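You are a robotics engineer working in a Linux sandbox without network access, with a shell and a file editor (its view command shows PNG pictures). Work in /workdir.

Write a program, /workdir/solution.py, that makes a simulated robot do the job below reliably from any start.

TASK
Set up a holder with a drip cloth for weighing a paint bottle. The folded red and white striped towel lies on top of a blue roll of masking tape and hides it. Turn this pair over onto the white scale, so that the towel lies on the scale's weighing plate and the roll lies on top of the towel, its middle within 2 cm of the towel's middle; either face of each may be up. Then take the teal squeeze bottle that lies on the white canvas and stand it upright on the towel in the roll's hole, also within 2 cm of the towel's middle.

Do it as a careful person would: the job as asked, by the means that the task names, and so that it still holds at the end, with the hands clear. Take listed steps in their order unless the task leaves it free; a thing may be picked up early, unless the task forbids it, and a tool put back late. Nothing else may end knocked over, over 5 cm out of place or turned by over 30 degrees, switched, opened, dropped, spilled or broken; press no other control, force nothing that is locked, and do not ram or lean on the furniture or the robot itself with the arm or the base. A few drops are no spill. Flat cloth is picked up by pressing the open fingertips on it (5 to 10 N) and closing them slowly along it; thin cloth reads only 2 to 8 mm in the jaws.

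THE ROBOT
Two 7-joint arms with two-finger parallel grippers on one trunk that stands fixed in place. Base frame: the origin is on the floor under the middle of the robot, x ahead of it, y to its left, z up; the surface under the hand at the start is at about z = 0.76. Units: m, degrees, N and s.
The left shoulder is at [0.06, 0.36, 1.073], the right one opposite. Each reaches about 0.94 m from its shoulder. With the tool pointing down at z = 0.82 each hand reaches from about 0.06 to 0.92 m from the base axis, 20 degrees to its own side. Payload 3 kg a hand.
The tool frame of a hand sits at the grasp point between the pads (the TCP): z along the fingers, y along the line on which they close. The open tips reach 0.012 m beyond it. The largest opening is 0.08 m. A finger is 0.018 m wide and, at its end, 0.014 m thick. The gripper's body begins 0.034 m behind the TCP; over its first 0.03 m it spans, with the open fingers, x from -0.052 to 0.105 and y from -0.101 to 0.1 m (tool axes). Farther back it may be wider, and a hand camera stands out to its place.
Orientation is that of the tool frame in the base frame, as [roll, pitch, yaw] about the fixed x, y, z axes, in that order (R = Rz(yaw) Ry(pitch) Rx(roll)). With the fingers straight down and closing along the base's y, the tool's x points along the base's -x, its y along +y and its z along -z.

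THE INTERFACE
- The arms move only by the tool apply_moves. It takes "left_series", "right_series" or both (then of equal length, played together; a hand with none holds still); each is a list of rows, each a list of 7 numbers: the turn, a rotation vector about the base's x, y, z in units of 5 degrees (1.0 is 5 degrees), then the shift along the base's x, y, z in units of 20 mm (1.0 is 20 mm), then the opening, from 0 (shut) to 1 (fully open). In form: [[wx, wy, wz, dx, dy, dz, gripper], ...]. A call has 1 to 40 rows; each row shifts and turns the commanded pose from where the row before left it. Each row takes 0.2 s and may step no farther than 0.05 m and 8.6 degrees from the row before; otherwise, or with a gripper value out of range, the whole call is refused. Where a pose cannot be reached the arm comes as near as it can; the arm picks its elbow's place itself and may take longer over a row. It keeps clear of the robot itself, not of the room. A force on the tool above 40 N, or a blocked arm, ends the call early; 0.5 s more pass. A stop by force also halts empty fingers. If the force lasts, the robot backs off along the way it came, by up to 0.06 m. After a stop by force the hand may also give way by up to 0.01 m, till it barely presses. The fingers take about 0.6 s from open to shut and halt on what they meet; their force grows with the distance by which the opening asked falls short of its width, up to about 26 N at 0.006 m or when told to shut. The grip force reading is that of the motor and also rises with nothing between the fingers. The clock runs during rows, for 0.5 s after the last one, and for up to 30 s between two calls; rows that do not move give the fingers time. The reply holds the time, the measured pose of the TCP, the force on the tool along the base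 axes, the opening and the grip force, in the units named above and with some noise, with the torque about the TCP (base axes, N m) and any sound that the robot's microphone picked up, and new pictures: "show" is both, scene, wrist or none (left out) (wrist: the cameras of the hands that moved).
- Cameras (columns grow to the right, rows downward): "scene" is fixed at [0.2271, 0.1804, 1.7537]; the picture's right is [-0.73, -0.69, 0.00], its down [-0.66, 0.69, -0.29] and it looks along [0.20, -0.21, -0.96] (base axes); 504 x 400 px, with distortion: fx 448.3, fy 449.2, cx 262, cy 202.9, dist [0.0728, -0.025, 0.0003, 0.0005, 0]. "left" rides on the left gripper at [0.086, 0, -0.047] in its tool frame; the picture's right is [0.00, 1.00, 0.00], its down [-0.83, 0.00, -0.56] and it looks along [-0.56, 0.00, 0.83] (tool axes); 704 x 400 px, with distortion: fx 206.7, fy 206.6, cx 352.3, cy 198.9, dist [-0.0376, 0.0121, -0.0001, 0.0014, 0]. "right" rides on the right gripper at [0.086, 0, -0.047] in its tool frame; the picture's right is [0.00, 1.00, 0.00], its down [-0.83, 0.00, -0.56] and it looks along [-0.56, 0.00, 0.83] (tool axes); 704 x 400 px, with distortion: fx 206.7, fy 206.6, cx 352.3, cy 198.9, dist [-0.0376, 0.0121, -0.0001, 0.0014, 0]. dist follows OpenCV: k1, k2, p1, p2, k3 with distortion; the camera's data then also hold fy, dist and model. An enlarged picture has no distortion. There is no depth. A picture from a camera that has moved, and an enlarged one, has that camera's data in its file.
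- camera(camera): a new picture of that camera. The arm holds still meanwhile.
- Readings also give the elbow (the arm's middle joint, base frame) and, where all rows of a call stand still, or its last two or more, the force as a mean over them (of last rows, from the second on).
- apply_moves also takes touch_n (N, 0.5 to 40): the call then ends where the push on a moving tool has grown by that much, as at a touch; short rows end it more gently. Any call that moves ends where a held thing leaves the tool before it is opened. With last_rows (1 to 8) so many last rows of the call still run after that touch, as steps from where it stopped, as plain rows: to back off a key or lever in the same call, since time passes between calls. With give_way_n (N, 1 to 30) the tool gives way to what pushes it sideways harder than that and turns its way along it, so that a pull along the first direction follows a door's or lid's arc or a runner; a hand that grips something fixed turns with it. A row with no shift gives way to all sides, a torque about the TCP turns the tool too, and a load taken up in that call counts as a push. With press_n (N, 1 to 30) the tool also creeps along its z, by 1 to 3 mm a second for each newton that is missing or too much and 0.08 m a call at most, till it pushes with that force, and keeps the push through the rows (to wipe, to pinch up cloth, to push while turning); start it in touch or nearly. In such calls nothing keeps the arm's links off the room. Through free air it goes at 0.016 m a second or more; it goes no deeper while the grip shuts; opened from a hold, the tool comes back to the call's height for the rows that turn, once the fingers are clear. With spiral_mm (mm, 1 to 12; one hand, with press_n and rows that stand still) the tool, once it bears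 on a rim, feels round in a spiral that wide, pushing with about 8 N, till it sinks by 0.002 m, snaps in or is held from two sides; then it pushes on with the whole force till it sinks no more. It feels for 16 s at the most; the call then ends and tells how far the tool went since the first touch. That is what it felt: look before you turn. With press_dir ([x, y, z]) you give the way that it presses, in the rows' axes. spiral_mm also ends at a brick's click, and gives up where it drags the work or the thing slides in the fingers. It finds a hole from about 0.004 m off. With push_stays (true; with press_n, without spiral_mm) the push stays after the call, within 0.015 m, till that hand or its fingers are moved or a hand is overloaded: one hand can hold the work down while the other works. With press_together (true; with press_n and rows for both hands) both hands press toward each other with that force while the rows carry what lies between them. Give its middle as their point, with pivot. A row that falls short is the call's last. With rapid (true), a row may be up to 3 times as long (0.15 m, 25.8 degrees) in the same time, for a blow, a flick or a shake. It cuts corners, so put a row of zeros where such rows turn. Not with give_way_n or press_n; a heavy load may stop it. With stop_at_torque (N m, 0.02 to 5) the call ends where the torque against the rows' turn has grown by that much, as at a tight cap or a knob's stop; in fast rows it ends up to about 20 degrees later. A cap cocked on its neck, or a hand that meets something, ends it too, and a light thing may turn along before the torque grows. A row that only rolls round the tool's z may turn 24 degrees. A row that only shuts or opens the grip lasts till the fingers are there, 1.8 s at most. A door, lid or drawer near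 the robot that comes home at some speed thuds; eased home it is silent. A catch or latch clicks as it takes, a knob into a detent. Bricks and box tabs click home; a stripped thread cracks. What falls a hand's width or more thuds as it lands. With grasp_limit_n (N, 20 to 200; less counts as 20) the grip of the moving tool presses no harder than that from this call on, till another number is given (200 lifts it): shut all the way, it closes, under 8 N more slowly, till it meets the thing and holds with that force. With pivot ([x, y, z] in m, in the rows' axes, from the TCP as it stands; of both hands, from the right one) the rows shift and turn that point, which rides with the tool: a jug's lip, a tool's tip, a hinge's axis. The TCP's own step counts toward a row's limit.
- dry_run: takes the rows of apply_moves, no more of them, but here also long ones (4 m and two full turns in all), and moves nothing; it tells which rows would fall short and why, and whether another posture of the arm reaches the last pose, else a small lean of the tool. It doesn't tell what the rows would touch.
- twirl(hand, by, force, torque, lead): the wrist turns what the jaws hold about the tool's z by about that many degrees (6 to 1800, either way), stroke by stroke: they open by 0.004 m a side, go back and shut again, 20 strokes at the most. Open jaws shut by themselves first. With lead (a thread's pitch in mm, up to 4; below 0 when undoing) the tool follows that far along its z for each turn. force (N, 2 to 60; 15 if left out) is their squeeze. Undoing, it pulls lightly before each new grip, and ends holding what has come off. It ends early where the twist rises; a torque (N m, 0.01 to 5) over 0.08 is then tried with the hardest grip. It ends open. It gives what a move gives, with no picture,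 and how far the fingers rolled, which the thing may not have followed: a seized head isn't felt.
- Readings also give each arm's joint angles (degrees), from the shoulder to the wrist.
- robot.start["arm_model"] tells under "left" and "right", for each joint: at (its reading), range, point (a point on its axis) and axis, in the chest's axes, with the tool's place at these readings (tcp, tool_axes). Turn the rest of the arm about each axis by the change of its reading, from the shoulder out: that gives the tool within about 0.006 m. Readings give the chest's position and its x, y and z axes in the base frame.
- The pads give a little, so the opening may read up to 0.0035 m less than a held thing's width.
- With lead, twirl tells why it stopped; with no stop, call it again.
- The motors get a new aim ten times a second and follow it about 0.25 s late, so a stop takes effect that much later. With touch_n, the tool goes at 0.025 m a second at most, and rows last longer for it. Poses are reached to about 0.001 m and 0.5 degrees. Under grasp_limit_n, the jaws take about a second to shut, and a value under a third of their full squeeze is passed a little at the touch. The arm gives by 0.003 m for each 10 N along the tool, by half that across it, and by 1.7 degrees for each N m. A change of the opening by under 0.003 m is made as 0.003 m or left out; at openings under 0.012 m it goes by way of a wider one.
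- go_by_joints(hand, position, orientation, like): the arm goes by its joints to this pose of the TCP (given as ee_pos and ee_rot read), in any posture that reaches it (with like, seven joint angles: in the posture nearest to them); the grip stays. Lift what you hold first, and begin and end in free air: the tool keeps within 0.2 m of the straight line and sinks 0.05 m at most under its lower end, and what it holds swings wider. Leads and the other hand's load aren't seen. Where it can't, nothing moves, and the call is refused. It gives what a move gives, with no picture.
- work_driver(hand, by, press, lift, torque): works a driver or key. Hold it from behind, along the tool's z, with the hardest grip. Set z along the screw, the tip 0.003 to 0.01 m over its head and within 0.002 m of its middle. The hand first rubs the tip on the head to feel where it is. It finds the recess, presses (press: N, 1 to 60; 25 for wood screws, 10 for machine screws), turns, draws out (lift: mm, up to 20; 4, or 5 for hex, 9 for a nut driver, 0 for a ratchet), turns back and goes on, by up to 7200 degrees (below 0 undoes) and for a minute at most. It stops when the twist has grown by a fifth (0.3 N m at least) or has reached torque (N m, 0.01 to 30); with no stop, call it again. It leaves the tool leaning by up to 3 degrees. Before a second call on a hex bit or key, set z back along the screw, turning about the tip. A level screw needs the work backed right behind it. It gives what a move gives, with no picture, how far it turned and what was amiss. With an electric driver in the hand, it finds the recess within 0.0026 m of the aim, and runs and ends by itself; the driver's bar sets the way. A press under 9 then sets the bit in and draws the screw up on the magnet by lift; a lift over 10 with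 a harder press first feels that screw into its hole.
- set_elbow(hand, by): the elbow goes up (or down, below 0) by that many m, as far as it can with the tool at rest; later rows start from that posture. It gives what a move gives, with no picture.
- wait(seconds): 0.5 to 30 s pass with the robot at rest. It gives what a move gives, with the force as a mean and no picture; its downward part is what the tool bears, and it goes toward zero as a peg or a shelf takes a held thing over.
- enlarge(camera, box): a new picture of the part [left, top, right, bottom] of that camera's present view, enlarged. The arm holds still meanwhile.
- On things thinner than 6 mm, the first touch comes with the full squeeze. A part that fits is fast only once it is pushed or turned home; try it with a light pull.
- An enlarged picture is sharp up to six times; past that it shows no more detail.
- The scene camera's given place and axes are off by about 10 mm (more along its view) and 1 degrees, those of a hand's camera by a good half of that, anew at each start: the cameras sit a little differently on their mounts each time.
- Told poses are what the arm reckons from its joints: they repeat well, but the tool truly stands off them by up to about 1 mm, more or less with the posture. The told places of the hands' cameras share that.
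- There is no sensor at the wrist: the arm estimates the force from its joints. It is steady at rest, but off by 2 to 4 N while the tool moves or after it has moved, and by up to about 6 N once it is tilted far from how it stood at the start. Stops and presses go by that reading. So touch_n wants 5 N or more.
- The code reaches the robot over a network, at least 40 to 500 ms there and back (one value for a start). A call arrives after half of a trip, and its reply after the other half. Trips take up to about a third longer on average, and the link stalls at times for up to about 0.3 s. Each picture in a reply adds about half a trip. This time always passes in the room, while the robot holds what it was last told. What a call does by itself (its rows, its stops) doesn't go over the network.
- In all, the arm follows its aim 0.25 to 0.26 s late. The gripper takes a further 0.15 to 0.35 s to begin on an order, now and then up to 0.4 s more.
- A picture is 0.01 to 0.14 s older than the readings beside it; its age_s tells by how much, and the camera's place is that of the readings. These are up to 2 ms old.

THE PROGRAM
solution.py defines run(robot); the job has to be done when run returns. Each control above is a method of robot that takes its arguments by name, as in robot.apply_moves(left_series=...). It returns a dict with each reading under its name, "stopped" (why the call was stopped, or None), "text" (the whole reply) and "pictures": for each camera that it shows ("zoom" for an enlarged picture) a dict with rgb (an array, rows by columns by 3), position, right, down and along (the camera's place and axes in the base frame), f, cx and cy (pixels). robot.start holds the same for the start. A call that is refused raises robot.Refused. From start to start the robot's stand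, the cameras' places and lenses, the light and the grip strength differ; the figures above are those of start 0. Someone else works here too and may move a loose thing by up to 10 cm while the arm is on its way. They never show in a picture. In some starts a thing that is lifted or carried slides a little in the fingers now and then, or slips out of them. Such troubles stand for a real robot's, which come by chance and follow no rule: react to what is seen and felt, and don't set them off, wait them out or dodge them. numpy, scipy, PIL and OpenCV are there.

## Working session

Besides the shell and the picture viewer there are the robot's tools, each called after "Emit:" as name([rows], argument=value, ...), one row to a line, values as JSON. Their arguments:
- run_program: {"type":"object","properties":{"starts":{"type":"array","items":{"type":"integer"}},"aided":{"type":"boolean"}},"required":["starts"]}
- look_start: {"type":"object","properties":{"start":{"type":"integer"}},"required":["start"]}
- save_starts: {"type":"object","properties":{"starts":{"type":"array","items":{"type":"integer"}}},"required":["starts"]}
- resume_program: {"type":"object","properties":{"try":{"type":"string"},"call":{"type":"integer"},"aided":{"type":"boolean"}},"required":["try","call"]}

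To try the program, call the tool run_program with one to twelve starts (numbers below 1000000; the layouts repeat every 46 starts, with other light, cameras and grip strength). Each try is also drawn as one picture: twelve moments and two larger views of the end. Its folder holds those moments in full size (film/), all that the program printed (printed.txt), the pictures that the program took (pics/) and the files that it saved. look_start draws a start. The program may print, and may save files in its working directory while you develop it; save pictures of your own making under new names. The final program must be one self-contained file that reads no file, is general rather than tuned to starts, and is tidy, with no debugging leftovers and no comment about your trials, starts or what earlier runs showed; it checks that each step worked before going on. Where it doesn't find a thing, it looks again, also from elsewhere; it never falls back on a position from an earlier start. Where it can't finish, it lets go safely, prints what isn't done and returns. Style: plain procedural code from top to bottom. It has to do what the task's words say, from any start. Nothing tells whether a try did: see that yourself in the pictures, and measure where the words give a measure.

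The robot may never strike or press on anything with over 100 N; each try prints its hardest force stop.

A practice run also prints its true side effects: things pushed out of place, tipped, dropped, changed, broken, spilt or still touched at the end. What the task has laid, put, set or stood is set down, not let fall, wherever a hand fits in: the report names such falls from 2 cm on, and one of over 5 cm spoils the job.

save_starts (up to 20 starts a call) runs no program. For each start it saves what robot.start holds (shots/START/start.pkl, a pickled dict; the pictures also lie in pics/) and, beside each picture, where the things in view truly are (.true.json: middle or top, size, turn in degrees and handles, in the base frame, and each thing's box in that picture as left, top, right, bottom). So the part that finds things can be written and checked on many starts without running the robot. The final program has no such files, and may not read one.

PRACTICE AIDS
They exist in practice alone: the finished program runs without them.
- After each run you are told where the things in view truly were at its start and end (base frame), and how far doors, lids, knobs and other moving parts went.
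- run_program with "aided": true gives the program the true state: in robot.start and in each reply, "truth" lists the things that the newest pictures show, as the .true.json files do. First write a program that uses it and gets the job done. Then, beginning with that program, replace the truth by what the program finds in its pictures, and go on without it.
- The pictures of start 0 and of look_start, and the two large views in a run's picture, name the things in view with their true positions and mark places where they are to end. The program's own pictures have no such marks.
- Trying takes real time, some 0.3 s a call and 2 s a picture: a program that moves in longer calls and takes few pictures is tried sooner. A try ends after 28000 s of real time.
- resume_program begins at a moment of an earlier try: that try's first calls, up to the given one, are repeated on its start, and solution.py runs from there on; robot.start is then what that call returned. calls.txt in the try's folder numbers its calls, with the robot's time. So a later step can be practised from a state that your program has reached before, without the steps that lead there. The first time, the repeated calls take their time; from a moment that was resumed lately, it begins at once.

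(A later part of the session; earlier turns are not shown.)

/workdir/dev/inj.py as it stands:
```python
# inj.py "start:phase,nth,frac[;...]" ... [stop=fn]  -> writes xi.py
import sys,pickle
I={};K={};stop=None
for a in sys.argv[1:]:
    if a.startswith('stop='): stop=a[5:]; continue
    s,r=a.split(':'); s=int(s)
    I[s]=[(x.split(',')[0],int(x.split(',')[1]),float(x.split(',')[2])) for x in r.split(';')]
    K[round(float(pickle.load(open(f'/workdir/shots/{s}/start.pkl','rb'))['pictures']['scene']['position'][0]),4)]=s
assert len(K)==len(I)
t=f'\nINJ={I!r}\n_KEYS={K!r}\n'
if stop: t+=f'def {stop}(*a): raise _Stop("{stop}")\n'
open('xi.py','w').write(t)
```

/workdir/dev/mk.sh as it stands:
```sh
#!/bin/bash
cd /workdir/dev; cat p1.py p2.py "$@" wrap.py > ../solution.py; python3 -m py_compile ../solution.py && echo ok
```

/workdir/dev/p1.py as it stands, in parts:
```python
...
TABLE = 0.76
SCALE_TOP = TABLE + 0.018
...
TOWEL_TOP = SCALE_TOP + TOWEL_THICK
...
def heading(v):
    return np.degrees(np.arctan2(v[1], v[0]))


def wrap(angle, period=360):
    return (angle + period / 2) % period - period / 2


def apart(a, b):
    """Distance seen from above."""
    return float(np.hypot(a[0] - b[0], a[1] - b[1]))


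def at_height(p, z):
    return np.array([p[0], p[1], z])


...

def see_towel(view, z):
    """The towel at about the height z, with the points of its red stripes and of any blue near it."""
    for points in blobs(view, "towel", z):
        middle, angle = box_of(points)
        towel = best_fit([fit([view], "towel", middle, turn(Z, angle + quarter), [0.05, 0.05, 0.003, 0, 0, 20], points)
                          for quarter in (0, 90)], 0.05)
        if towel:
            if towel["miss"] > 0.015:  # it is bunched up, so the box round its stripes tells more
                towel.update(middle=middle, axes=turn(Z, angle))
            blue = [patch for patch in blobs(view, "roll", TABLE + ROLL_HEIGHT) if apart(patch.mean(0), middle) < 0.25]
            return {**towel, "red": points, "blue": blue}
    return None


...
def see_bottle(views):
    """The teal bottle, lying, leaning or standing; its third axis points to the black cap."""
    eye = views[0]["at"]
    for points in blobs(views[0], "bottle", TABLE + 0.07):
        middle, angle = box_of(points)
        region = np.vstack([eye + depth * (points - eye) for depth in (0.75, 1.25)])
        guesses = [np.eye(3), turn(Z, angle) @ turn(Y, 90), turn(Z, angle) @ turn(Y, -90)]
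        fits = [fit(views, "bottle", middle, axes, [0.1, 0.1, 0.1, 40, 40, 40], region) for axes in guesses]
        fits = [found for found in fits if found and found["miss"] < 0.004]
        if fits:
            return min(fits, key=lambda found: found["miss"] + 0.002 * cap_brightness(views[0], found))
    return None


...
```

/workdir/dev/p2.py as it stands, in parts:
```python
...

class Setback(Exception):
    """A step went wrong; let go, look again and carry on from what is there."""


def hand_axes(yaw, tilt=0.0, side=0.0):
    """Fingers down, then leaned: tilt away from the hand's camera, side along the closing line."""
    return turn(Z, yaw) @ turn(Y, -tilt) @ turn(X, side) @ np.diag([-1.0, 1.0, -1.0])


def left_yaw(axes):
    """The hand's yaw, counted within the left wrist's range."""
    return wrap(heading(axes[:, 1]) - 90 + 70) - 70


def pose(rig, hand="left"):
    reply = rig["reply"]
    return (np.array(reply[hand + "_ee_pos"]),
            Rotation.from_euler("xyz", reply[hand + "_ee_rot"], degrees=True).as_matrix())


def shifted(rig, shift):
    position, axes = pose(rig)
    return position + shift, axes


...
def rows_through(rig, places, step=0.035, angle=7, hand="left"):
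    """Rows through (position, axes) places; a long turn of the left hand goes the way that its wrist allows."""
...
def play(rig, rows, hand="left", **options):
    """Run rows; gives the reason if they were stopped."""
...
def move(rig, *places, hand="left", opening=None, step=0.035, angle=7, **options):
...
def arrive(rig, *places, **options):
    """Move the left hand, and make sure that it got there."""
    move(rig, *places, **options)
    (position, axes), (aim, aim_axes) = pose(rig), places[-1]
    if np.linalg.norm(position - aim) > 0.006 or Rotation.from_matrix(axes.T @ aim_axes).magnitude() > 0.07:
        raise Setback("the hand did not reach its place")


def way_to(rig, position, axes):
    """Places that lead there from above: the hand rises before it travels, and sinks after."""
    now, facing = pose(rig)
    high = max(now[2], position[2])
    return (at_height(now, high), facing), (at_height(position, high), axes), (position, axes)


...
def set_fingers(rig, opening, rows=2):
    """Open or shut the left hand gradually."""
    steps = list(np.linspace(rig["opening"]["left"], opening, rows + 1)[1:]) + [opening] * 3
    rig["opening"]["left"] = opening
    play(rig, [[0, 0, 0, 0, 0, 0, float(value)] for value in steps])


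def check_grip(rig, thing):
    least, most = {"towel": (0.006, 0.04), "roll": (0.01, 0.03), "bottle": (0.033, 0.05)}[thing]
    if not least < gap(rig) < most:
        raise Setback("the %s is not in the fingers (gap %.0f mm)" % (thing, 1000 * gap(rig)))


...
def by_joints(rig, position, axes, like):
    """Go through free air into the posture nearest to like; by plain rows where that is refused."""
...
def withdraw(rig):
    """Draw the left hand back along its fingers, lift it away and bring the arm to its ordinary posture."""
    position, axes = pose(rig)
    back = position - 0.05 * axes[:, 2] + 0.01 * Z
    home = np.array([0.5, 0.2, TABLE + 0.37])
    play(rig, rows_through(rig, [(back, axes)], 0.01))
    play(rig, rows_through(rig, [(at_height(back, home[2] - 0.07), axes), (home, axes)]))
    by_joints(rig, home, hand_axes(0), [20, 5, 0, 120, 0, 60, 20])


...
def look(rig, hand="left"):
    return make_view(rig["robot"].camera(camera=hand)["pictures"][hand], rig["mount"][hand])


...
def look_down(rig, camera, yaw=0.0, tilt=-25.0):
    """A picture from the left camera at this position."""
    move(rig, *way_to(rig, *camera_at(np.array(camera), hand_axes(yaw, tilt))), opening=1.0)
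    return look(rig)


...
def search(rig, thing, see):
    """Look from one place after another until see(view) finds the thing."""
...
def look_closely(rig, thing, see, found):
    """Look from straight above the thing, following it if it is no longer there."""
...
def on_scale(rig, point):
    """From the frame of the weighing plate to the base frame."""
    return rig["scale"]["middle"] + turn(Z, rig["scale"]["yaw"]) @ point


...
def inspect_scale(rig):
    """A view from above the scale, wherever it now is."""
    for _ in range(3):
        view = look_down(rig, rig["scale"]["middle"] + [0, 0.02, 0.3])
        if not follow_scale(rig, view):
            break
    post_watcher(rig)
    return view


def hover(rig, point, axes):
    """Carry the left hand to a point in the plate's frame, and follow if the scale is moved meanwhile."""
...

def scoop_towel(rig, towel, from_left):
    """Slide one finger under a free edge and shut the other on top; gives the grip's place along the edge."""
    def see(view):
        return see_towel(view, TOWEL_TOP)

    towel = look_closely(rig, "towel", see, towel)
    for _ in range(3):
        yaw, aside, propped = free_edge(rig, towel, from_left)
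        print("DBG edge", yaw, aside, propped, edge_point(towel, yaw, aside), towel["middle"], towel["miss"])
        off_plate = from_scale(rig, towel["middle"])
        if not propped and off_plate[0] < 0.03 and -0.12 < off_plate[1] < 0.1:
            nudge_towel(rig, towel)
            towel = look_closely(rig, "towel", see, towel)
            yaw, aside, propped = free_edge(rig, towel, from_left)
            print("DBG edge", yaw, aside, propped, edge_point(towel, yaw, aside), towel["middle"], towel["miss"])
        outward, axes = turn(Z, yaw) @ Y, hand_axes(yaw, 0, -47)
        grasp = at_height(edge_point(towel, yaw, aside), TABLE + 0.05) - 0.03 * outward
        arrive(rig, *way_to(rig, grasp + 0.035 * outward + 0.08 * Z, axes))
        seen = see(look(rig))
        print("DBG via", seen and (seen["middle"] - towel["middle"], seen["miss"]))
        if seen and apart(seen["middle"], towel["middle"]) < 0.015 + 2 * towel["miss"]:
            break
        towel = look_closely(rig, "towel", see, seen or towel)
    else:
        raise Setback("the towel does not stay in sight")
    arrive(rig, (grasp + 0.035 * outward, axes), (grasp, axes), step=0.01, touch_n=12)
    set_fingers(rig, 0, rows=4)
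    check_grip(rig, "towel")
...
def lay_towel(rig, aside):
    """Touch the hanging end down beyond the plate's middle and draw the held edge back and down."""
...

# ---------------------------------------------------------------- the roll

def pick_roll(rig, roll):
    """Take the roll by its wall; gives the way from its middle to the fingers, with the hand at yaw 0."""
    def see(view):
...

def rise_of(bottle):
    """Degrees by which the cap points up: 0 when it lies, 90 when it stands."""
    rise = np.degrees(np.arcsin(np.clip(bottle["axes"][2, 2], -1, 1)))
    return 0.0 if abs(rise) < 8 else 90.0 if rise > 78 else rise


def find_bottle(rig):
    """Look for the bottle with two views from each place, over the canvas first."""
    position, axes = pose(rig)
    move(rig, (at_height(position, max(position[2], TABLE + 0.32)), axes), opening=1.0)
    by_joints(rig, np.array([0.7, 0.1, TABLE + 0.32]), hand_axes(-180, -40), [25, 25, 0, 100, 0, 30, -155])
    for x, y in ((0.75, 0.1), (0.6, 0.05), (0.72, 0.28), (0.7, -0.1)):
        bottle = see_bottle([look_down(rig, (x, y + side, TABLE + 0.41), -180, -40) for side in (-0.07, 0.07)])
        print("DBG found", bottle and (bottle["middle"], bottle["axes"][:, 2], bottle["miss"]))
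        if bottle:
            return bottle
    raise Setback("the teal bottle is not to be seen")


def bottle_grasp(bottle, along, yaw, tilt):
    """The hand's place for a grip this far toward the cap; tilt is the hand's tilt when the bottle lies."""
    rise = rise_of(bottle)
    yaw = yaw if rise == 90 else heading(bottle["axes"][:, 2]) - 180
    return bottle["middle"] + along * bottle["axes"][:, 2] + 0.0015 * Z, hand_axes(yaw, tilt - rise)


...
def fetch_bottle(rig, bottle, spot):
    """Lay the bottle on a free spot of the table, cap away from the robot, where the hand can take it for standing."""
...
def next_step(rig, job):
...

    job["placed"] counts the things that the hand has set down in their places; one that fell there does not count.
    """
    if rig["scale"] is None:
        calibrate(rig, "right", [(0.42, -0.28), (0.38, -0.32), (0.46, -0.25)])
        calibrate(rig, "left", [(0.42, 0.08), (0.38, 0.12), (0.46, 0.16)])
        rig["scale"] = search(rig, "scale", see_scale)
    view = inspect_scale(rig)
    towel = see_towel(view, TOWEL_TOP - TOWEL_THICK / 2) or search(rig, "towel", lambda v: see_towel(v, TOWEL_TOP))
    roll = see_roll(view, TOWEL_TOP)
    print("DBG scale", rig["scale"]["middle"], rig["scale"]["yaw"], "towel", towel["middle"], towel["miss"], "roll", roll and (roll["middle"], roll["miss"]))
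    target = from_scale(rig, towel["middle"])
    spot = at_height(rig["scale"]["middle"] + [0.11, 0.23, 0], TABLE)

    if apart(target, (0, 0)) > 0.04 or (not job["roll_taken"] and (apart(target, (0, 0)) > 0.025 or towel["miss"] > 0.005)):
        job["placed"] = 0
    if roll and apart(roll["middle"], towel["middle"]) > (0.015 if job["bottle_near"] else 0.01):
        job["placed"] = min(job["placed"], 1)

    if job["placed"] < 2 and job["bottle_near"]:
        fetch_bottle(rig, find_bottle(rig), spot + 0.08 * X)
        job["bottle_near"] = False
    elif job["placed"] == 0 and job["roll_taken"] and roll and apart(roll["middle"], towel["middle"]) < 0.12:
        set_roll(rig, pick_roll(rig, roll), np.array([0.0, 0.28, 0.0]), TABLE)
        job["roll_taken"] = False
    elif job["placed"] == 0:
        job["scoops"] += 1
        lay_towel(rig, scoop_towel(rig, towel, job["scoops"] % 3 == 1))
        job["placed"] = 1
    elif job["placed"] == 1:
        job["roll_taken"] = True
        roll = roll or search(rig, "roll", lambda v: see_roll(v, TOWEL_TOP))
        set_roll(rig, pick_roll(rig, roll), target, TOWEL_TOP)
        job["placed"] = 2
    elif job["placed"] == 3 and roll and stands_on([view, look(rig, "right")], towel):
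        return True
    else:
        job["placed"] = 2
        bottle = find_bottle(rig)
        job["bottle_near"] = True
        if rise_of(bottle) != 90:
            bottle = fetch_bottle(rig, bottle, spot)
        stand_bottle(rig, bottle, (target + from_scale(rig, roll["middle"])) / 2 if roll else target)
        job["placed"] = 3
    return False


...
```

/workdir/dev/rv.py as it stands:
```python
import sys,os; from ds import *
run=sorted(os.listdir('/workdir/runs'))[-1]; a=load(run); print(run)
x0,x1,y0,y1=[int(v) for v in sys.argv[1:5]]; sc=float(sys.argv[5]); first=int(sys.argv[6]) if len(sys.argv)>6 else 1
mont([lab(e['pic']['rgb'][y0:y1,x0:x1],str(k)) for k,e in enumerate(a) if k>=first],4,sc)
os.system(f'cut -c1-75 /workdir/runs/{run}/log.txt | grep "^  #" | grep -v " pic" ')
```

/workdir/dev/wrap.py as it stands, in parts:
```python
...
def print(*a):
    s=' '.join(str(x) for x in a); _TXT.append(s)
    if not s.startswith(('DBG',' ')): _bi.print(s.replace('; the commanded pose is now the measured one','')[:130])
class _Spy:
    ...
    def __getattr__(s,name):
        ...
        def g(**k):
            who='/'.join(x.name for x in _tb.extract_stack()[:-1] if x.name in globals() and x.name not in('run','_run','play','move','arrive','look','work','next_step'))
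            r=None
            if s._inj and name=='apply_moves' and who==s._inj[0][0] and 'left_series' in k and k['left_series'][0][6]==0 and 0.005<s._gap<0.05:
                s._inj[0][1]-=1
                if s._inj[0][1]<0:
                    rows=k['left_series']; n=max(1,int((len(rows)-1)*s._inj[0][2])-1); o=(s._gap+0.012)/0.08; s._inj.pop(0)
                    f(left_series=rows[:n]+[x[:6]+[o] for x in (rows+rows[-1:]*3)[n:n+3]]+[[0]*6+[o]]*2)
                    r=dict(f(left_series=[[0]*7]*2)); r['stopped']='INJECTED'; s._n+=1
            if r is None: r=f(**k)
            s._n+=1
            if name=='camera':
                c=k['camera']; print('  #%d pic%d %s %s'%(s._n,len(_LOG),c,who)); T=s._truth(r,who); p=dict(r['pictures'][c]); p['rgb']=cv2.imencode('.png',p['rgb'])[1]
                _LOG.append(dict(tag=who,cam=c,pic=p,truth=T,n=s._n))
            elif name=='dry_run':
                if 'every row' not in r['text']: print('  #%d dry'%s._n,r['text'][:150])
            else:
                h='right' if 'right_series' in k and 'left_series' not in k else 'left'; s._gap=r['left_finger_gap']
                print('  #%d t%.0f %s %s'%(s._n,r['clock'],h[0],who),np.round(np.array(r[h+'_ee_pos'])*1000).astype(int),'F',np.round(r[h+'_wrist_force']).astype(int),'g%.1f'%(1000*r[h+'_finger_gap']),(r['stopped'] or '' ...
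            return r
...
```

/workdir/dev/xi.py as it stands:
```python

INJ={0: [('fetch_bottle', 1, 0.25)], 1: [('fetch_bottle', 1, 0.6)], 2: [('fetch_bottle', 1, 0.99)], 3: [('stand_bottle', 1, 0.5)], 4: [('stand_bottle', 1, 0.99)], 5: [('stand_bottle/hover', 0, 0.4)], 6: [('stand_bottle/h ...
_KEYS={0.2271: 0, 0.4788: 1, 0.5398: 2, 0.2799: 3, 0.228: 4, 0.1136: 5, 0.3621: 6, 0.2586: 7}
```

Emit:
resume_program(try="035_start5", call=41)

```text
start 5: the program ran to its end; ended at 99 s after 14 calls; force stops 0; side effects: none; picture: runs/036_start5/film.png
truly, at the start (base frame, m): folded tea towel middle [0.35, 0.15, 0.793], turned -90.0 degrees; white paint scale pan top [0.365, -0.102, 0.778], turned 0.0 degrees; teal paint bottle middle [0.774, 0.092, 0.87], turned -91.0 degrees; dark blue paint bottle middle [0.776, -0.09, 0.87], turned -92.0 degrees; green paint bottle middle [0.773, -0.041, 0.87], turned -91.0 degrees; cream paint bottle middle [0.774, 0.003, 0.87], turned -91.0 degrees; dark blue paint bottle cap middle [0.833, -0.092, 0.87], turned -92.0 degrees; green paint bottle cap middle [0.83, -0.042, 0.87], turned -91.0 degrees; dark blue paint bottle nozzle middle [0.851, -0.093, 0.87], turned to 0.0 degrees (shut 0.0, open 180.0); green paint bottle nozzle middle [0.848, -0.042, 0.87], turned to 0.0 degrees (shut 0.0, open 180.0); cream paint bottle cap middle [0.831, 0.002, 0.87], turned -91.0 degrees; cream paint bottle nozzle middle [0.85, 0.002, 0.87], turned to 0.0 degrees (shut 0.0, open 180.0); canvas middle [0.85, 0.0, 0.83], turned -90.0 degrees; teal paint bottle cap middle [0.831, 0.091, 0.87], turned -91.0 degrees; teal paint bottle nozzle middle [0.849, 0.09, 0.87], turned to 0.0 degrees (shut 0.0, open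 180.0); white paint scale tare button middle [0.414, -0.199, 0.779], slid to -0.0 (shut 0.0, open 0.002)
truly, at the end (base frame, m): folded tea towel middle [0.369, -0.106, 0.786], turned 91.0 degrees; white paint scale pan top [0.365, -0.102, 0.778], turned 0.0 degrees; masking tape middle [0.351, 0.195, 0.772], turned -90.0 degrees; teal paint bottle middle [0.774, 0.092, 0.87], turned -91.0 degrees; white paint scale middle [0.365, -0.12, 0.769], turned 0.0 degrees; white paint scale tare button middle [0.414, -0.199, 0.779], slid to -0.0 (shut 0.0, open 0.002); green paint bottle middle [0.773, -0.041, 0.87], turned -91.0 degrees; dark blue paint bottle middle [0.776, -0.09, 0.87], turned -92.0 degrees; cream paint bottle middle [0.774, 0.003, 0.87], turned -91.0 degrees; paint cup middle [0.66, -0.575, 0.816], turned -70.0 degrees; green paint bottle cap middle [0.83, -0.042, 0.87], turned -91.0 degrees; stand cup middle [0.738, -0.425, 0.786], turned -10.0 degrees; dark blue paint bottle cap middle [0.833, -0.092, 0.87], turned -92.0 degrees; cream paint bottle cap middle [0.831, 0.002, 0.87], turned -91.0 degrees; green paint bottle nozzle middle [0.848, -0.042, 0.87], turned to 0.0 degrees (shut 0.0, open 180.0); dark blue paint bottle nozzle middle [0.851, -0.093, 0.87], turned to 0.0 degrees (shut 0.0, open 180.0)
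truly, parts that move: dark blue paint bottle nozzle turns from 0 (shut) to 180 (open) degrees: 0 at the start, 0 to 0 on the way, 0 at the end; green paint bottle nozzle turns from 0 (shut) to 180 (open) degrees: 0 at the start, 0 to 0 on the way, 0 at the end; cream paint bottle nozzle turns from 0 (shut) to 180 (open) degrees: 0 at the start, 0 to 0 on the way, 0 at the end; teal paint bottle nozzle turns from 0 (shut) to 180 (open) degrees: 0 at the start, 0 to 0 on the way, 0 at the end; white paint scale tare button slides from 0 (shut) to 2 (open) mm: -0 at the start, -0 to -0 on the way, -0 at the end
```

```bash
cd /workdir/dev; python3 rv.py 190 530 60 360 1.1 0
```

```text
  #1 t74 l look_down [428 -68 921] F [-1 -1  1] g80.0  q [28,24,18,108,11,6
  #3 t80 l  [464 -99 848] F [-2  0  2] g80.0  q [6,44,46,104,-24,56,-120]
  #5 t87 l  [365 -63 960] F [ 0  0 -2] g80.0  q [30,4,25,131,-3,44,57]
  #6 t89 l  [366 -62 880] F [-2  0  3] g0.0  q [31,14,23,133,-10,34,61]
  #8 t92 l  [366 -62 845] F [-1  0  2] g0.0  q [32,19,21,133,-13,30,63]
  #10 t94 l  [366 -62 810] F [-1 -1  3] g0.0  q [34,24,18,132,-16,26,66]
  #12 t96 l  [366 -62 890] F [ 0 -2  1] g0.0  q [31,13,23,133,-8,35,60]
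  #13 t98 l inspect_scale/look_down [423 -82 999] F [-2 -2  2] g79.7  q [25
036_start5
```

View /workdir/m.png

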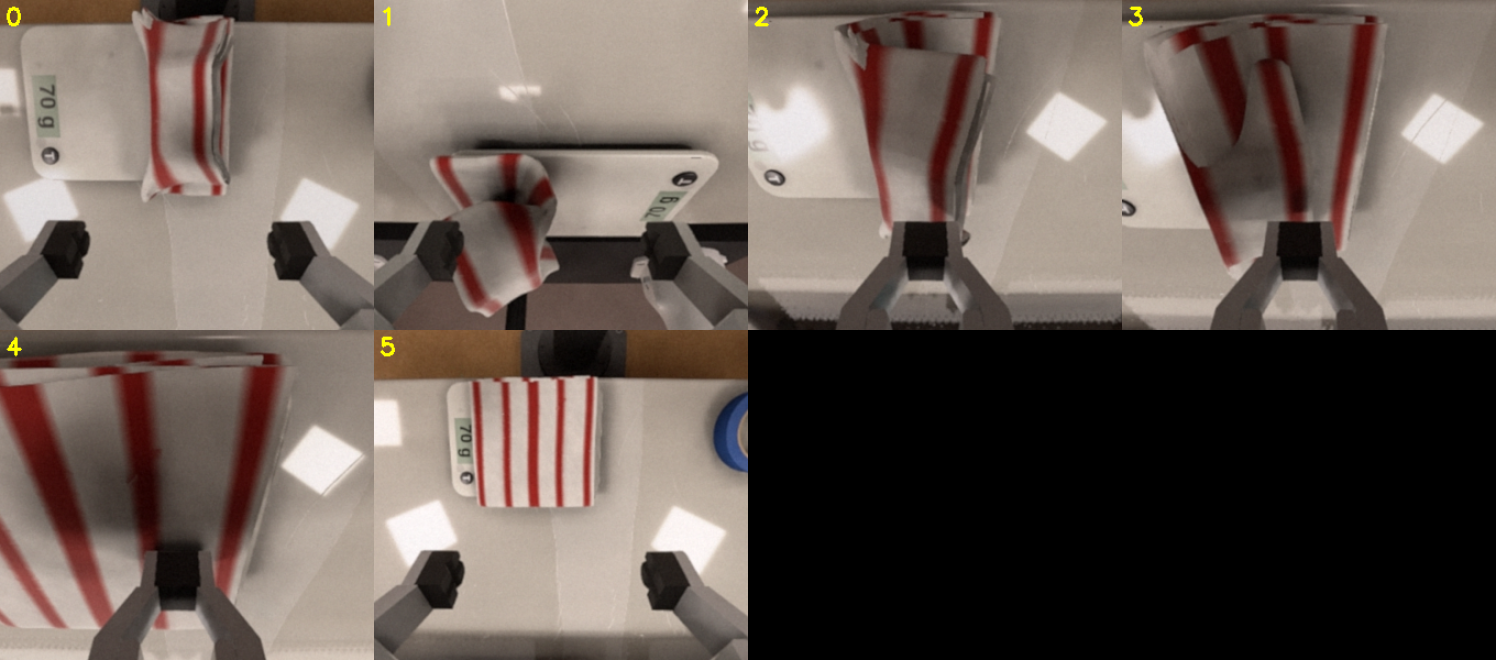

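```bash
cd /workdir/dev; python3 - <<'E'
def rep(s,a,b):
    assert s.count(a)==1,(s.count(a),a)
    return s.replace(a,b)
s=open('p1.py').read()
s=rep(s,'''        fits = [found for found in fits if found and found["miss"] < 0.004]
''','''        fits = [found for found in fits if found and found["miss"] < 0.012 and found["middle"][1] > -0.33]
''')
open('p1.py','w').write(s)
s=open('p2.py').read()
s=rep(s,'"towel": (0.006, 0.04)','"towel": (0.006, 0.055)')
s=rep(s,'''    towel = look_closely(rig, "towel", see, towel)
    for _ in range(3):
        yaw, aside, propped''','''    for _ in range(3):
        yaw, aside, propped''')
s=rep(s,'''def scoop_towel(rig, towel, from_left):
    """Slide one finger under a free edge and shut the other on top; gives the grip's place along the edge."""
    def see(view):
        return see_towel(view, TOWEL_TOP)

''','''def scoop_towel(rig, towel, from_left):
    """Slide one finger under a free edge and shut the other on top; gives the grip's place along the edge."""
''')
s=s.replace('look_closely(rig, "towel", see, ','look_closely(rig, "towel", see_towel, ')
s=rep(s,'''        seen = see(look(rig))
        print("DBG via"''','''        seen = see_towel(look(rig))
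        print("DBG via"''')
s=rep(s,'''

# ---------------------------------------------------------------- the roll
''','''

def unroll_towel(rig, towel):
    """Take a towel that lies rolled up round its middle, set it on the scale and brush its top flap open."""
    axes, square = hand_axes(wrap(heading(towel["axes"][:, 0]), 180)), hand_axes(wrap(rig["scale"]["yaw"], 180))
    level = SCALE_TOP if apart(towel["middle"], rig["scale"]["middle"]) < 0.08 else TABLE
    arrive(rig, *way_to(rig, at_height(towel["middle"], level + 0.11), axes))
    play(rig, rows_through(rig, [(at_height(towel["middle"], level + 0.04), axes)], 0.004), touch_n=20)
    set_fingers(rig, 0, rows=6)
    check_grip(rig, "towel")
    move(rig, (at_height(towel["middle"], TABLE + 0.15), axes), step=0.015)
    hover(rig, [0, -0.03, 0.13], square)
    move(rig, (on_scale(rig, [0, -0.03, 0.09]), square), (on_scale(rig, [0, 0.022, 0.05]), square), step=0.008)
    check_grip(rig, "towel")
    set_fingers(rig, 1.0, rows=3)
    move(rig, shifted(rig, 0.08 * Z))
    look(rig)  # DBG
    move(rig, (on_scale(rig, [0, 0.11, 0.12]), square), opening=0.0)
    move(rig, (on_scale(rig, [0, 0.11, 0.042]), square), (on_scale(rig, [0, 0, 0.042]), square), step=0.008)
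    move(rig, shifted(rig, 0.08 * Z))


def place_towel(rig, towel, from_left):
    towel = look_closely(rig, "towel", see_towel, towel)
    print("DBG width", np.ptp(towel["red"] @ towel["axes"][:, 1]), towel["miss"])
    if np.ptp(towel["red"] @ towel["axes"][:, 1]) < 0.085:
        unroll_towel(rig, towel)
    else:
        lay_towel(rig, scoop_towel(rig, towel, from_left))


# ---------------------------------------------------------------- the roll
''')
s=rep(s,'''        lay_towel(rig, scoop_towel(rig, towel, job["scoops"] % 3 == 1))
''','''        place_towel(rig, towel, job["scoops"] % 3 == 1)
''')
s=rep(s,'search(rig, "towel", lambda v: see_towel(v, TOWEL_TOP))','search(rig, "towel", see_towel)')
a=s.index('def find_bottle'); b=s.index('def bottle_grasp')
s=s[:a]+'''def face(rig, outward):
    """Turn the left hand's camera to the far side of the fingers or to the near side, with the arm well set for it."""
    position, axes = pose(rig)
    if outward != (left_yaw(axes) < -90):
        move(rig, (at_height(position, max(position[2], TABLE + 0.32)), axes), opening=1.0)
        if outward:
            by_joints(rig, np.array([0.7, 0.1, TABLE + 0.32]), hand_axes(-180, -40), [25, 25, 0, 100, 0, 30, -155])
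        else:
            by_joints(rig, HOME, hand_axes(0), HOME_JOINTS)


def find_bottle(rig, places):
    """Look for the bottle with two views from each place, and again from above it if it shows only off to the side."""
    for x, y in places:
        for _ in range(3):
            face(rig, x > 0.62)
            yaw, tilt = (-180, -40) if x > 0.62 else (0, -25)
            bottle = see_bottle([look_down(rig, (x, y + side, TABLE + 0.41), yaw, tilt) for side in (-0.07, 0.07)])
            print("DBG found", bottle and (bottle["middle"], bottle["axes"][:, 2], bottle["miss"]))
            if bottle is None or apart(bottle["middle"], (x, y)) < 0.15 and bottle["miss"] < 0.002:
                break
            x, y = np.clip(bottle["middle"][:2], [0.35, -0.2], [0.85, 0.4])
        if bottle and bottle["miss"] < 0.004:
            face(rig, True)
            return bottle
    raise Setback("the teal bottle is not to be seen")


'''+s[b:]
s=rep(s,'''    home = np.array([0.5, 0.2, TABLE + 0.37])
''','')
s=rep(s,'(at_height(back, home[2] - 0.07), axes), (home, axes)]','(at_height(back, HOME[2] - 0.07), axes), (HOME, axes)]')
s=rep(s,'by_joints(rig, home, hand_axes(0), [20, 5, 0, 120, 0, 60, 20])','by_joints(rig, HOME, hand_axes(0), HOME_JOINTS)')
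s=rep(s,'''class Setback(Exception):''','''HOME = np.array([0.5, 0.2, TABLE + 0.37])
HOME_JOINTS = [20, 5, 0, 120, 0, 60, 20]


class Setback(Exception):''')
s=rep(s,'fetch_bottle(rig, find_bottle(rig), spot + 0.08 * X)','fetch_bottle(rig, find_bottle(rig, NEAR + FAR), spot + 0.08 * X)')
s=rep(s,'bottle = find_bottle(rig)\n','bottle = find_bottle(rig, NEAR + FAR if job["bottle_near"] else FAR + NEAR)\n')
s=rep(s,'''def rise_of(bottle):''','''NEAR = [(0.5, 0.05), (0.45, 0.25)]
FAR = [(0.78, 0.1), (0.75, 0.28), (0.75, -0.1)]


def rise_of(bottle):''')
open('p2.py','w').write(s)
s=open('p1.py').read()
s=rep(s,'def see_towel(view, z):','def see_towel(view, z=TOWEL_TOP):')
open('p1.py','w').write(s)
s=open('wrap.py').read()
s=rep(s,"'work','next_step'","'place_towel','next_step'")
open('wrap.py','w').write(s)
E
python3 inj.py "0:lay_towel/hover,0,0.3" "1:lay_towel/hover,0,0.38" "2:lay_towel/hover,0,0.45" "3:lay_towel/hover,0,0.33" "9:lay_towel/hover,0,0.4" "10:lay_towel/hover,0,0.52" stop=pick_roll; ./mk.sh xi.py; grep INJ= xi.py ../runs/029_start*/printed.txt; grep -h "^INJ" ../runs/029_start*/log.txt
```

```text
ok
xi.py:INJ={0: [('lay_towel/hover', 0, 0.3)], 1: [('lay_towel/hover', 0, 0.38)], 2: [('lay_towel/hover', 0, 0.45)], 3: [('lay_towel/hover', 0, 0.33)], 9: [('lay_towel/hover', 0, 0.4)], 10: [('lay_towel/hover', 0, 0.52)]}
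INJ [['scoop_towel', 0, 1.0]]
INJ [['lay_towel/hover', 0, 0.2]]
INJ [['lay_towel/hover', 0, 0.4]]
INJ [['lay_towel/hover', 0, 0.6]]
INJ [['lay_towel/hover', 0, 0.8]]
INJ [['lay_towel/hover', 0, 1.0]]
INJ [['lay_towel', 0, 0.5]]
INJ [['scoop_towel', 0, 0.7]]
```

Emit:
run_program(starts=[0,1,2,3,9,10], aided=true)

```text
start 0: the program ran to its end; ended at 370 s after 181 calls; force stops 0; side effects: tea towel on the floor; tea towel was dropped, not set down; folded tea towel was let fall 71 cm into its place; picture: runs/037_start0/film.png
truly, at the start (base frame, m): folded tea towel middle [0.35, 0.15, 0.793], turned -90.0 degrees; white paint scale pan top [0.365, -0.102, 0.778], turned 0.0 degrees; teal paint bottle middle [0.774, 0.092, 0.87], turned -91.0 degrees; white paint scale middle [0.365, -0.12, 0.769], turned 0.0 degrees; white paint scale tare button middle [0.413, -0.199, 0.779], slid to -0.0 (shut 0.0, open 0.002); green paint bottle middle [0.773, -0.041, 0.87], turned -91.0 degrees; dark blue paint bottle middle [0.776, -0.091, 0.87], turned -92.0 degrees; cream paint bottle middle [0.774, 0.003, 0.87], turned -91.0 degrees; stand cup middle [0.738, 0.423, 0.786], turned -80.0 degrees; green paint bottle cap middle [0.83, -0.042, 0.87], turned -91.0 degrees; dark blue paint bottle cap middle [0.833, -0.092, 0.87], turned -92.0 degrees; cream paint bottle cap middle [0.831, 0.002, 0.87], turned -91.0 degrees; green paint bottle nozzle middle [0.848, -0.043, 0.87], turned to 0.0 degrees (shut 0.0, open 180.0); dark blue paint bottle nozzle middle [0.851, -0.093, 0.87], turned to 0.0 degrees (shut 0.0, open 180.0); cream paint bottle nozzle middle [0.85, 0.002, 0.87], turned to 0.0 degrees (shut 0.0, open 180.0); teal paint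 bottle cap middle [0.831, 0.091, 0.87], turned -91.0 degrees
truly, at the end (base frame, m): folded tea towel middle [0.336, 0.035, 0.008], turned -14.0 degrees; white paint scale pan top [0.365, -0.102, 0.778], turned 0.0 degrees; masking tape middle [0.344, 0.193, 0.772], turned -103.0 degrees; teal paint bottle middle [0.774, 0.092, 0.87], turned -91.0 degrees; white paint scale tare button middle [0.413, -0.199, 0.779], slid to -0.0 (shut 0.0, open 0.002); white paint scale middle [0.365, -0.12, 0.769], turned 0.0 degrees; paint cup middle [0.66, -0.575, 0.816], turned -70.0 degrees; cream paint bottle middle [0.774, 0.003, 0.87], turned -91.0 degrees; stand cup middle [0.737, -0.425, 0.786], turned -10.0 degrees; teal paint bottle cap middle [0.831, 0.091, 0.87], turned -91.0 degrees; green paint bottle middle [0.773, -0.041, 0.87], turned -91.0 degrees; teal paint bottle nozzle middle [0.849, 0.09, 0.87], turned to 0.0 degrees (shut 0.0, open 180.0)
truly, parts that move: white paint scale tare button slides from 0 (shut) to 2 (open) mm: -0 at the start, -0 to -0 on the way, -0 at the end; green paint bottle nozzle turns from 0 (shut) to 180 (open) degrees: 0 at the start, 0 to 0 on the way, 0 at the end; dark blue paint bottle nozzle turns from 0 (shut) to 180 (open) degrees: 0 at the start, 0 to 0 on the way, 0 at the end; cream paint bottle nozzle turns from 0 (shut) to 180 (open) degrees: 0 at the start, 0 to 0 on the way, 0 at the end; teal paint bottle nozzle turns from 0 (shut) to 180 (open) degrees: 0 at the start, 0 to 0 on the way, 0 at the end
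INJ [['lay_towel/hover', 0, 0.3]]
Setback: INJECTED
Setback: the towel is not in the fingers (gap 0 mm)
Setback: the towel is not in the fingers (gap 0 mm)
Setback: the towel is not in the fingers (gap 0 mm)
Setback: the towel is not in the fingers (gap 0 mm)
Setback: the towel is not in the fingers (gap 0 mm)
Setback: the towel is not to be seen
Setback: the towel is not to be seen
Setback: the towel is not to be seen
Setback: the towel is not to be seen
Setback: the towel is not to be seen
Setback: the towel is not to be seen
Not done: the towel on the scale, the roll on the towel, the bottle in the roll

start 1: the program ran to its end; ended at 359 s after 162 calls; force stops 0; side effects: tea towel on the floor; tea towel was dropped, not set down; folded tea towel was let fall 71 cm into its place; picture: runs/037_start1/film.png
truly, at the start (base frame, m): folded tea towel middle [0.4, 0.2, 0.793], turned -90.0 degrees; white paint scale pan top [0.415, -0.052, 0.778], turned 0.0 degrees; teal paint bottle middle [0.824, 0.142, 0.87], turned -91.0 degrees; white paint scale tare button middle [0.463, -0.149, 0.779], slid to -0.0 (shut 0.0, open 0.002); white paint scale middle [0.415, -0.07, 0.769], turned 0.0 degrees; dark blue paint bottle middle [0.826, -0.041, 0.87], turned -92.0 degrees; stand cup middle [0.788, 0.473, 0.786], turned -80.0 degrees; green paint bottle middle [0.823, 0.009, 0.87], turned -91.0 degrees; cream paint bottle middle [0.824, 0.053, 0.87], turned -91.0 degrees; dark blue paint bottle cap middle [0.883, -0.042, 0.87], turned -92.0 degrees; green paint bottle cap middle [0.88, 0.008, 0.87], turned -91.0 degrees; cream paint bottle cap middle [0.881, 0.052, 0.87], turned -91.0 degrees; dark blue paint bottle nozzle middle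 [0.901, -0.043, 0.87], turned to 0.0 degrees (shut 0.0, open 180.0); green paint bottle nozzle middle [0.898, 0.007, 0.87], turned to 0.0 degrees (shut 0.0, open 180.0)
truly, at the end (base frame, m): white paint scale pan top [0.414, -0.053, 0.778], turned 1.0 degrees; masking tape middle [0.396, 0.243, 0.772], turned -102.0 degrees; teal paint bottle middle [0.824, 0.142, 0.87], turned -91.0 degrees; white paint scale tare button middle [0.464, -0.149, 0.779], slid to -0.0 (shut 0.0, open 0.002); white paint scale middle [0.414, -0.071, 0.769], turned 1.0 degrees; paint cup middle [0.71, -0.525, 0.816], turned -70.0 degrees; stand cup middle [0.787, -0.375, 0.786], turned -10.0 degrees; cream paint bottle middle [0.824, 0.053, 0.87], turned -91.0 degrees
truly, parts that move: white paint scale tare button slides from 0 (shut) to 2 (open) mm: -0 at the start, -0 to -0 on the way, -0 at the end; dark blue paint bottle nozzle turns from 0 (shut) to 180 (open) degrees: 0 at the start, 0 to 0 on the way, 0 at the end; green paint bottle nozzle turns from 0 (shut) to 180 (open) degrees: 0 at the start, 0 to 0 on the way, 0 at the end; cream paint bottle nozzle turns from 0 (shut) to 180 (open) degrees: 0 at the start, 0 to 0 on the way, 0 at the end; teal paint bottle nozzle turns from 0 (shut) to 180 (open) degrees: 0 at the start, 0 to 0 on the way, 0 at the end
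INJ [['lay_towel/hover', 0, 0.38]]
Setback: INJECTED
Setback: the towel is not in the fingers (gap 0 mm)
Setback: the towel is not in the fingers (gap 0 mm)
Setback: the towel is not in the fingers (gap 0 mm)
Setback: the towel is not in the fingers (gap 0 mm)
Setback: the towel is not in the fingers (gap 0 mm)
Setback: the towel is not in the fingers (gap 0 mm)
Setback: the towel is not in the fingers (gap 0 mm)
Setback: the towel is not in the fingers (gap 0 mm)
Setback: stopped in row 12 (left hand): the force on the tool changed by as much as was asked; the commanded pose now lies on the 
Setback: the towel is not to be seen
Setback: the towel is not to be seen
Not done: the towel on the scale, the roll on the towel, the bottle in the roll

start 2: the program ran to its end; ended at 344 s after 147 calls; force stops 0; side effects: none; picture: runs/037_start2/film.png
truly, at the start (base frame, m): folded tea towel middle [0.45, 0.15, 0.793], turned -90.0 degrees; white paint scale pan top [0.465, -0.102, 0.778], turned 0.0 degrees; teal paint bottle middle [0.874, 0.092, 0.87], turned -91.0 degrees; white paint scale tare button middle [0.514, -0.199, 0.779], slid to -0.0 (shut 0.0, open 0.002); white paint scale middle [0.465, -0.12, 0.769], turned 0.0 degrees; dark blue paint bottle middle [0.876, -0.09, 0.87], turned -92.0 degrees; green paint bottle middle [0.873, -0.041, 0.87], turned -91.0 degrees; cream paint bottle middle [0.874, 0.003, 0.87], turned -91.0 degrees; stand cup middle [0.837, 0.423, 0.786], turned -80.0 degrees; dark blue paint bottle cap middle [0.933, -0.092, 0.87], turned -92.0 degrees; green paint bottle cap middle [0.93, -0.042, 0.87], turned -91.0 degrees; dark blue paint bottle nozzle middle [0.951, -0.093, 0.87], turned to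 0.0 degrees (shut 0.0, open 180.0); cream paint bottle cap middle [0.931, 0.002, 0.87], turned -91.0 degrees; green paint bottle nozzle middle [0.948, -0.042, 0.87], turned to 0.0 degrees (shut 0.0, open 180.0); cream paint bottle nozzle middle [0.95, 0.002, 0.87], turned to 0.0 degrees (shut 0.0, open 180.0); canvas middle [0.95, 0.0, 0.83], turned -90.0 degrees
truly, at the end (base frame, m): folded tea towel middle [0.452, -0.046, 0.79], turned -90.0 degrees; white paint scale pan top [0.465, -0.102, 0.778], turned 0.0 degrees; masking tape middle [0.451, 0.153, 0.772], turned -89.0 degrees; teal paint bottle middle [0.874, 0.092, 0.87], turned -91.0 degrees; white paint scale tare button middle [0.514, -0.199, 0.779], slid to -0.0 (shut 0.0, open 0.002); white paint scale middle [0.465, -0.12, 0.769], turned 0.0 degrees; paint cup middle [0.76, -0.575, 0.816], turned -70.0 degrees; stand cup middle [0.838, -0.425, 0.786], turned -10.0 degrees
truly, parts that move: white paint scale tare button slides from 0 (shut) to 2 (open) mm: -0 at the start, -0 to -0 on the way, -0 at the end; dark blue paint bottle nozzle turns from 0 (shut) to 180 (open) degrees: 0 at the start, 0 to 0 on the way, 0 at the end; green paint bottle nozzle turns from 0 (shut) to 180 (open) degrees: 0 at the start, 0 to 0 on the way, 0 at the end; cream paint bottle nozzle turns from 0 (shut) to 180 (open) degrees: 0 at the start, 0 to 0 on the way, 0 at the end
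INJ [['lay_towel/hover', 0, 0.45]]
Setback: INJECTED
Setback: the towel is not in the fingers (gap 0 mm)
Setback: the towel is not in the fingers (gap 0 mm)
Setback: stopped in row 8 (left hand): the force on the tool changed by as much as was asked; the commanded pose now lies on the r
Setback: stopped in row 7 (left hand): the force on the tool changed by as much as was asked; the commanded pose now lies on the r
Setback: stopped in row 8 (left hand): the force on the tool changed by as much as was asked; the commanded pose now lies on the r
Setback: stopped in row 8 (left hand): the force on the tool changed by as much as was asked; the commanded pose now lies on the r
Setback: stopped in row 8 (left hand): the force on the tool changed by as much as was asked; the commanded pose now lies on the r
Setback: stopped in row 7 (left hand): the force on the tool changed by as much as was asked; the commanded pose now lies on the r
Setback: stopped in row 7 (left hand): the force on the tool changed by as much as was asked; the commanded pose now lies on the r
Setback: stopped in row 8 (left hand): the force on the tool changed by as much as was asked; the commanded pose now lies on the r
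Setback: stopped in row 7 (left hand): the force on the tool changed by as much as was asked; the commanded pose now lies on the r
Not done: the towel on the scale, the roll on the towel, the bottle in the roll

start 3: the program ran to its end; ended at 82 s after 40 calls; force stops 0; side effects: none; picture: runs/037_start3/film.png
truly, at the start (base frame, m): folded tea towel middle [0.4, 0.1, 0.793], turned -90.0 degrees; white paint scale pan top [0.415, -0.152, 0.778], turned 0.0 degrees; teal paint bottle middle [0.824, 0.042, 0.87], turned -91.0 degrees; white paint scale tare button middle [0.463, -0.249, 0.779], slid to -0.0 (shut 0.0, open 0.002); dark blue paint bottle middle [0.826, -0.141, 0.87], turned -92.0 degrees; white paint scale middle [0.415, -0.17, 0.769], turned 0.0 degrees; green paint bottle middle [0.823, -0.091, 0.87], turned -91.0 degrees; cream paint bottle middle [0.824, -0.047, 0.87], turned -91.0 degrees; dark blue paint bottle cap middle [0.883, -0.142, 0.87], turned -92.0 degrees; green paint bottle cap middle [0.88, -0.092, 0.87], turned -91.0 degrees; dark blue paint bottle nozzle middle [0.901, -0.143, 0.87], turned to 0.0 degrees (shut 0.0, open 180.0); green paint bottle nozzle middle [0.898, -0.093, 0.87], turned to 0.0 degrees (shut 0.0, open 180.0); cream paint bottle cap middle [0.881, -0.048, 0.87], turned -91.0 degrees; stand cup middle [0.788, 0.373, 0.786], turned -80.0 degrees; cream paint bottle nozzle middle [0.899, -0.048, 0.87], turned to 0.0 degrees (shut 0.0, open 180.0); stand cup middle [0.787, -0.475, 0.786], turned -10.0 degrees
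truly, at the end (base frame, m): folded tea towel middle [0.43, -0.156, 0.786], turned 4.0 degrees; white paint scale pan top [0.415, -0.152, 0.778], turned 0.0 degrees; masking tape middle [0.401, 0.098, 0.772], turned -90.0 degrees; teal paint bottle middle [0.824, 0.042, 0.87], turned -91.0 degrees; white paint scale middle [0.415, -0.17, 0.769], turned 0.0 degrees; white paint scale tare button middle [0.463, -0.249, 0.779], slid to -0.0 (shut 0.0, open 0.002); green paint bottle middle [0.823, -0.091, 0.87], turned -91.0 degrees; dark blue paint bottle middle [0.826, -0.141, 0.87], turned -92.0 degrees; cream paint bottle middle [0.824, -0.047, 0.87], turned -91.0 degrees; paint cup middle [0.71, -0.625, 0.816], turned -70.0 degrees; stand cup middle [0.787, -0.475, 0.786], turned -10.0 degrees; green paint bottle cap middle [0.88, -0.092, 0.87], turned -91.0 degrees; dark blue paint bottle cap middle [0.883, -0.142, 0.87], turned -92.0 degrees; cream paint bottle cap middle [0.881, -0.048, 0.87], turned -91.0 degrees; green paint bottle nozzle middle [0.898, -0.093, 0.87], turned to 0.0 degrees (shut 0.0, open 180.0); dark blue paint bottle nozzle middle [0.901, -0.143, 0.87], turned to 0.0 degrees (shut 0.0, open 180.0)
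truly, parts that move: white paint scale tare button slides from 0 (shut) to 2 (open) mm: -0 at the start, -0 to -0 on the way, -0 at the end; dark blue paint bottle nozzle turns from 0 (shut) to 180 (open) degrees: 0 at the start, 0 to 0 on the way, 0 at the end; green paint bottle nozzle turns from 0 (shut) to 180 (open) degrees: 0 at the start, 0 to 0 on the way, 0 at the end; cream paint bottle nozzle turns from 0 (shut) to 180 (open) degrees: 0 at the start, 0 to 0 on the way, 0 at the end; teal paint bottle nozzle turns from 0 (shut) to 180 (open) degrees: 0 at the start, 0 to 0 on the way, 0 at the end
INJ [['lay_towel/hover', 0, 0.33]]
Setback: INJECTED
STOP pick_roll

start 9: the program ran to its end; ended at 124 s after 53 calls; force stops 0; side effects: none; picture: runs/037_start9/film.png
truly, at the start (base frame, m): folded tea towel middle [0.4, 0.15, 0.793], turned -90.0 degrees; white paint scale pan top [0.415, -0.102, 0.778], turned 0.0 degrees; teal paint bottle middle [0.824, 0.092, 0.87], turned -91.0 degrees; white paint scale tare button middle [0.464, -0.199, 0.779], slid to -0.0 (shut 0.0, open 0.002); white paint scale middle [0.415, -0.12, 0.769], turned 0.0 degrees; dark blue paint bottle middle [0.826, -0.09, 0.87], turned -92.0 degrees; green paint bottle middle [0.823, -0.041, 0.87], turned -91.0 degrees; cream paint bottle middle [0.824, 0.003, 0.87], turned -91.0 degrees; stand cup middle [0.787, 0.423, 0.786], turned -80.0 degrees; dark blue paint bottle cap middle [0.883, -0.092, 0.87], turned -92.0 degrees
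truly, at the end (base frame, m): folded tea towel middle [0.4, -0.105, 0.786], turned -6.0 degrees; white paint scale pan top [0.415, -0.102, 0.778], turned 0.0 degrees; masking tape middle [0.401, 0.15, 0.772], turned -90.0 degrees; teal paint bottle middle [0.824, 0.092, 0.87], turned -91.0 degrees; white paint scale middle [0.415, -0.12, 0.769], turned 0.0 degrees; white paint scale tare button middle [0.464, -0.199, 0.779], slid to -0.0 (shut 0.0, open 0.002); green paint bottle middle [0.823, -0.041, 0.87], turned -91.0 degrees; dark blue paint bottle middle [0.826, -0.09, 0.87], turned -92.0 degrees; cream paint bottle middle [0.824, 0.003, 0.87], turned -91.0 degrees; paint cup middle [0.71, -0.575, 0.816], turned -70.0 degrees; stand cup middle [0.788, -0.425, 0.786], turned -10.0 degrees; green paint bottle cap middle [0.88, -0.042, 0.87], turned -91.0 degrees; dark blue paint bottle cap middle [0.883, -0.092, 0.87], turned -92.0 degrees; cream paint bottle cap middle [0.881, 0.002, 0.87], turned -91.0 degrees; green paint bottle nozzle middle [0.898, -0.042, 0.87], turned to 0.0 degrees (shut 0.0, open 180.0); dark blue paint bottle nozzle middle [0.901, -0.093, 0.87], turned to 0.0 degrees (shut 0.0, open 180.0)
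truly, parts that move: white paint scale tare button slides from 0 (shut) to 2 (open) mm: -0 at the start, -0 to -0 on the way, -0 at the end; teal paint bottle nozzle turns from 0 (shut) to 180 (open) degrees: 0 at the start, 0 to 0 on the way, 0 at the end; green paint bottle nozzle turns from 0 (shut) to 180 (open) degrees: 0 at the start, 0 to 0 on the way, 0 at the end; dark blue paint bottle nozzle turns from 0 (shut) to 180 (open) degrees: 0 at the start, 0 to 0 on the way, 0 at the end; cream paint bottle nozzle turns from 0 (shut) to 180 (open) degrees: 0 at the start, 0 to 0 on the way, 0 at the end
INJ [['lay_towel/hover', 0, 0.4]]
Setback: stopped in row 9 (left hand): the held thing left the tool
Setback: INJECTED
STOP pick_roll

start 10: the program ran to its end; ended at 331 s after 184 calls; force stops 0; side effects: tea towel on the floor; tea towel was dropped, not set down; picture: runs/037_start10/film.png
truly, at the start (base frame, m): folded tea towel middle [0.35, 0.15, 0.793], turned -90.0 degrees; white paint scale pan top [0.365, -0.102, 0.778], turned 0.0 degrees; teal paint bottle middle [0.774, 0.092, 0.87], turned -91.0 degrees; white paint scale tare button middle [0.413, -0.199, 0.779], slid to -0.0 (shut 0.0, open 0.002); white paint scale middle [0.365, -0.12, 0.769], turned 0.0 degrees; dark blue paint bottle middle [0.776, -0.091, 0.87], turned -92.0 degrees; green paint bottle middle [0.773, -0.041, 0.87], turned -91.0 degrees; cream paint bottle middle [0.774, 0.003, 0.87], turned -91.0 degrees; dark blue paint bottle cap middle [0.833, -0.092, 0.87], turned -92.0 degrees; green paint bottle cap middle [0.83, -0.042, 0.87], turned -91.0 degrees; dark blue paint bottle nozzle middle [0.851, -0.093, 0.87], turned to 0.0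 degrees (shut 0.0, open 180.0); green paint bottle nozzle middle [0.848, -0.043, 0.87], turned to 0.0 degrees (shut 0.0, open 180.0); cream paint bottle cap middle [0.831, 0.002, 0.87], turned -91.0 degrees; cream paint bottle nozzle middle [0.85, 0.002, 0.87], turned to 0.0 degrees (shut 0.0, open 180.0); canvas middle [0.85, 0.0, 0.83], turned -90.0 degrees; teal paint bottle cap middle [0.831, 0.091, 0.87], turned -91.0 degrees
truly, at the end (base frame, m): folded tea towel middle [0.416, 0.172, 0.008], turned -178.0 degrees; white paint scale pan top [0.366, -0.103, 0.778], turned -1.0 degrees; masking tape middle [0.35, 0.147, 0.772], turned -90.0 degrees; teal paint bottle middle [0.774, 0.092, 0.87], turned -91.0 degrees; white paint scale tare button middle [0.414, -0.2, 0.779], slid to -0.0 (shut 0.0, open 0.002); white paint scale middle [0.366, -0.121, 0.769], turned -1.0 degrees; paint cup middle [0.66, -0.575, 0.816], turned -70.0 degrees; cream paint bottle middle [0.774, 0.003, 0.87], turned -91.0 degrees; stand cup middle [0.737, -0.425, 0.786], turned -10.0 degrees; teal paint bottle cap middle [0.831, 0.091, 0.87], turned -91.0 degrees; green paint bottle middle [0.773, -0.041, 0.87], turned -91.0 degrees; teal paint bottle nozzle middle [0.849, 0.09, 0.87], turned to 0.0 degrees (shut 0.0, open 180.0)
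truly, parts that move: white paint scale tare button slides from 0 (shut) to 2 (open) mm: -0 at the start, -0 to -0 on the way, -0 at the end; dark blue paint bottle nozzle turns from 0 (shut) to 180 (open) degrees: 0 at the start, 0 to 0 on the way, 0 at the end; green paint bottle nozzle turns from 0 (shut) to 180 (open) degrees: 0 at the start, 0 to 0 on the way, 0 at the end; cream paint bottle nozzle turns from 0 (shut) to 180 (open) degrees: 0 at the start, 0 to 0 on the way, 0 at the end; teal paint bottle nozzle turns from 0 (shut) to 180 (open) degrees: 0 at the start, 0 to 0 on the way, 0 at the end
INJ [['lay_towel/hover', 0, 0.52]]
Setback: INJECTED
Setback: the towel is not in the fingers (gap 0 mm)
Setback: the towel is not in the fingers (gap 0 mm)
Setback: the towel is not in the fingers (gap 0 mm)
Setback: stopped in row 20 (left hand): the force on the tool changed by as much as was asked; the commanded pose now lies on the 
Setback: the towel is not to be seen
Setback: the towel is not to be seen
Setback: the towel is not to be seen
Setback: the towel is not to be seen
Setback: the towel is not to be seen
Setback: the towel is not to be seen
Setback: the towel is not to be seen
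Not done: the towel on the scale, the roll on the towel, the bottle in the roll
```

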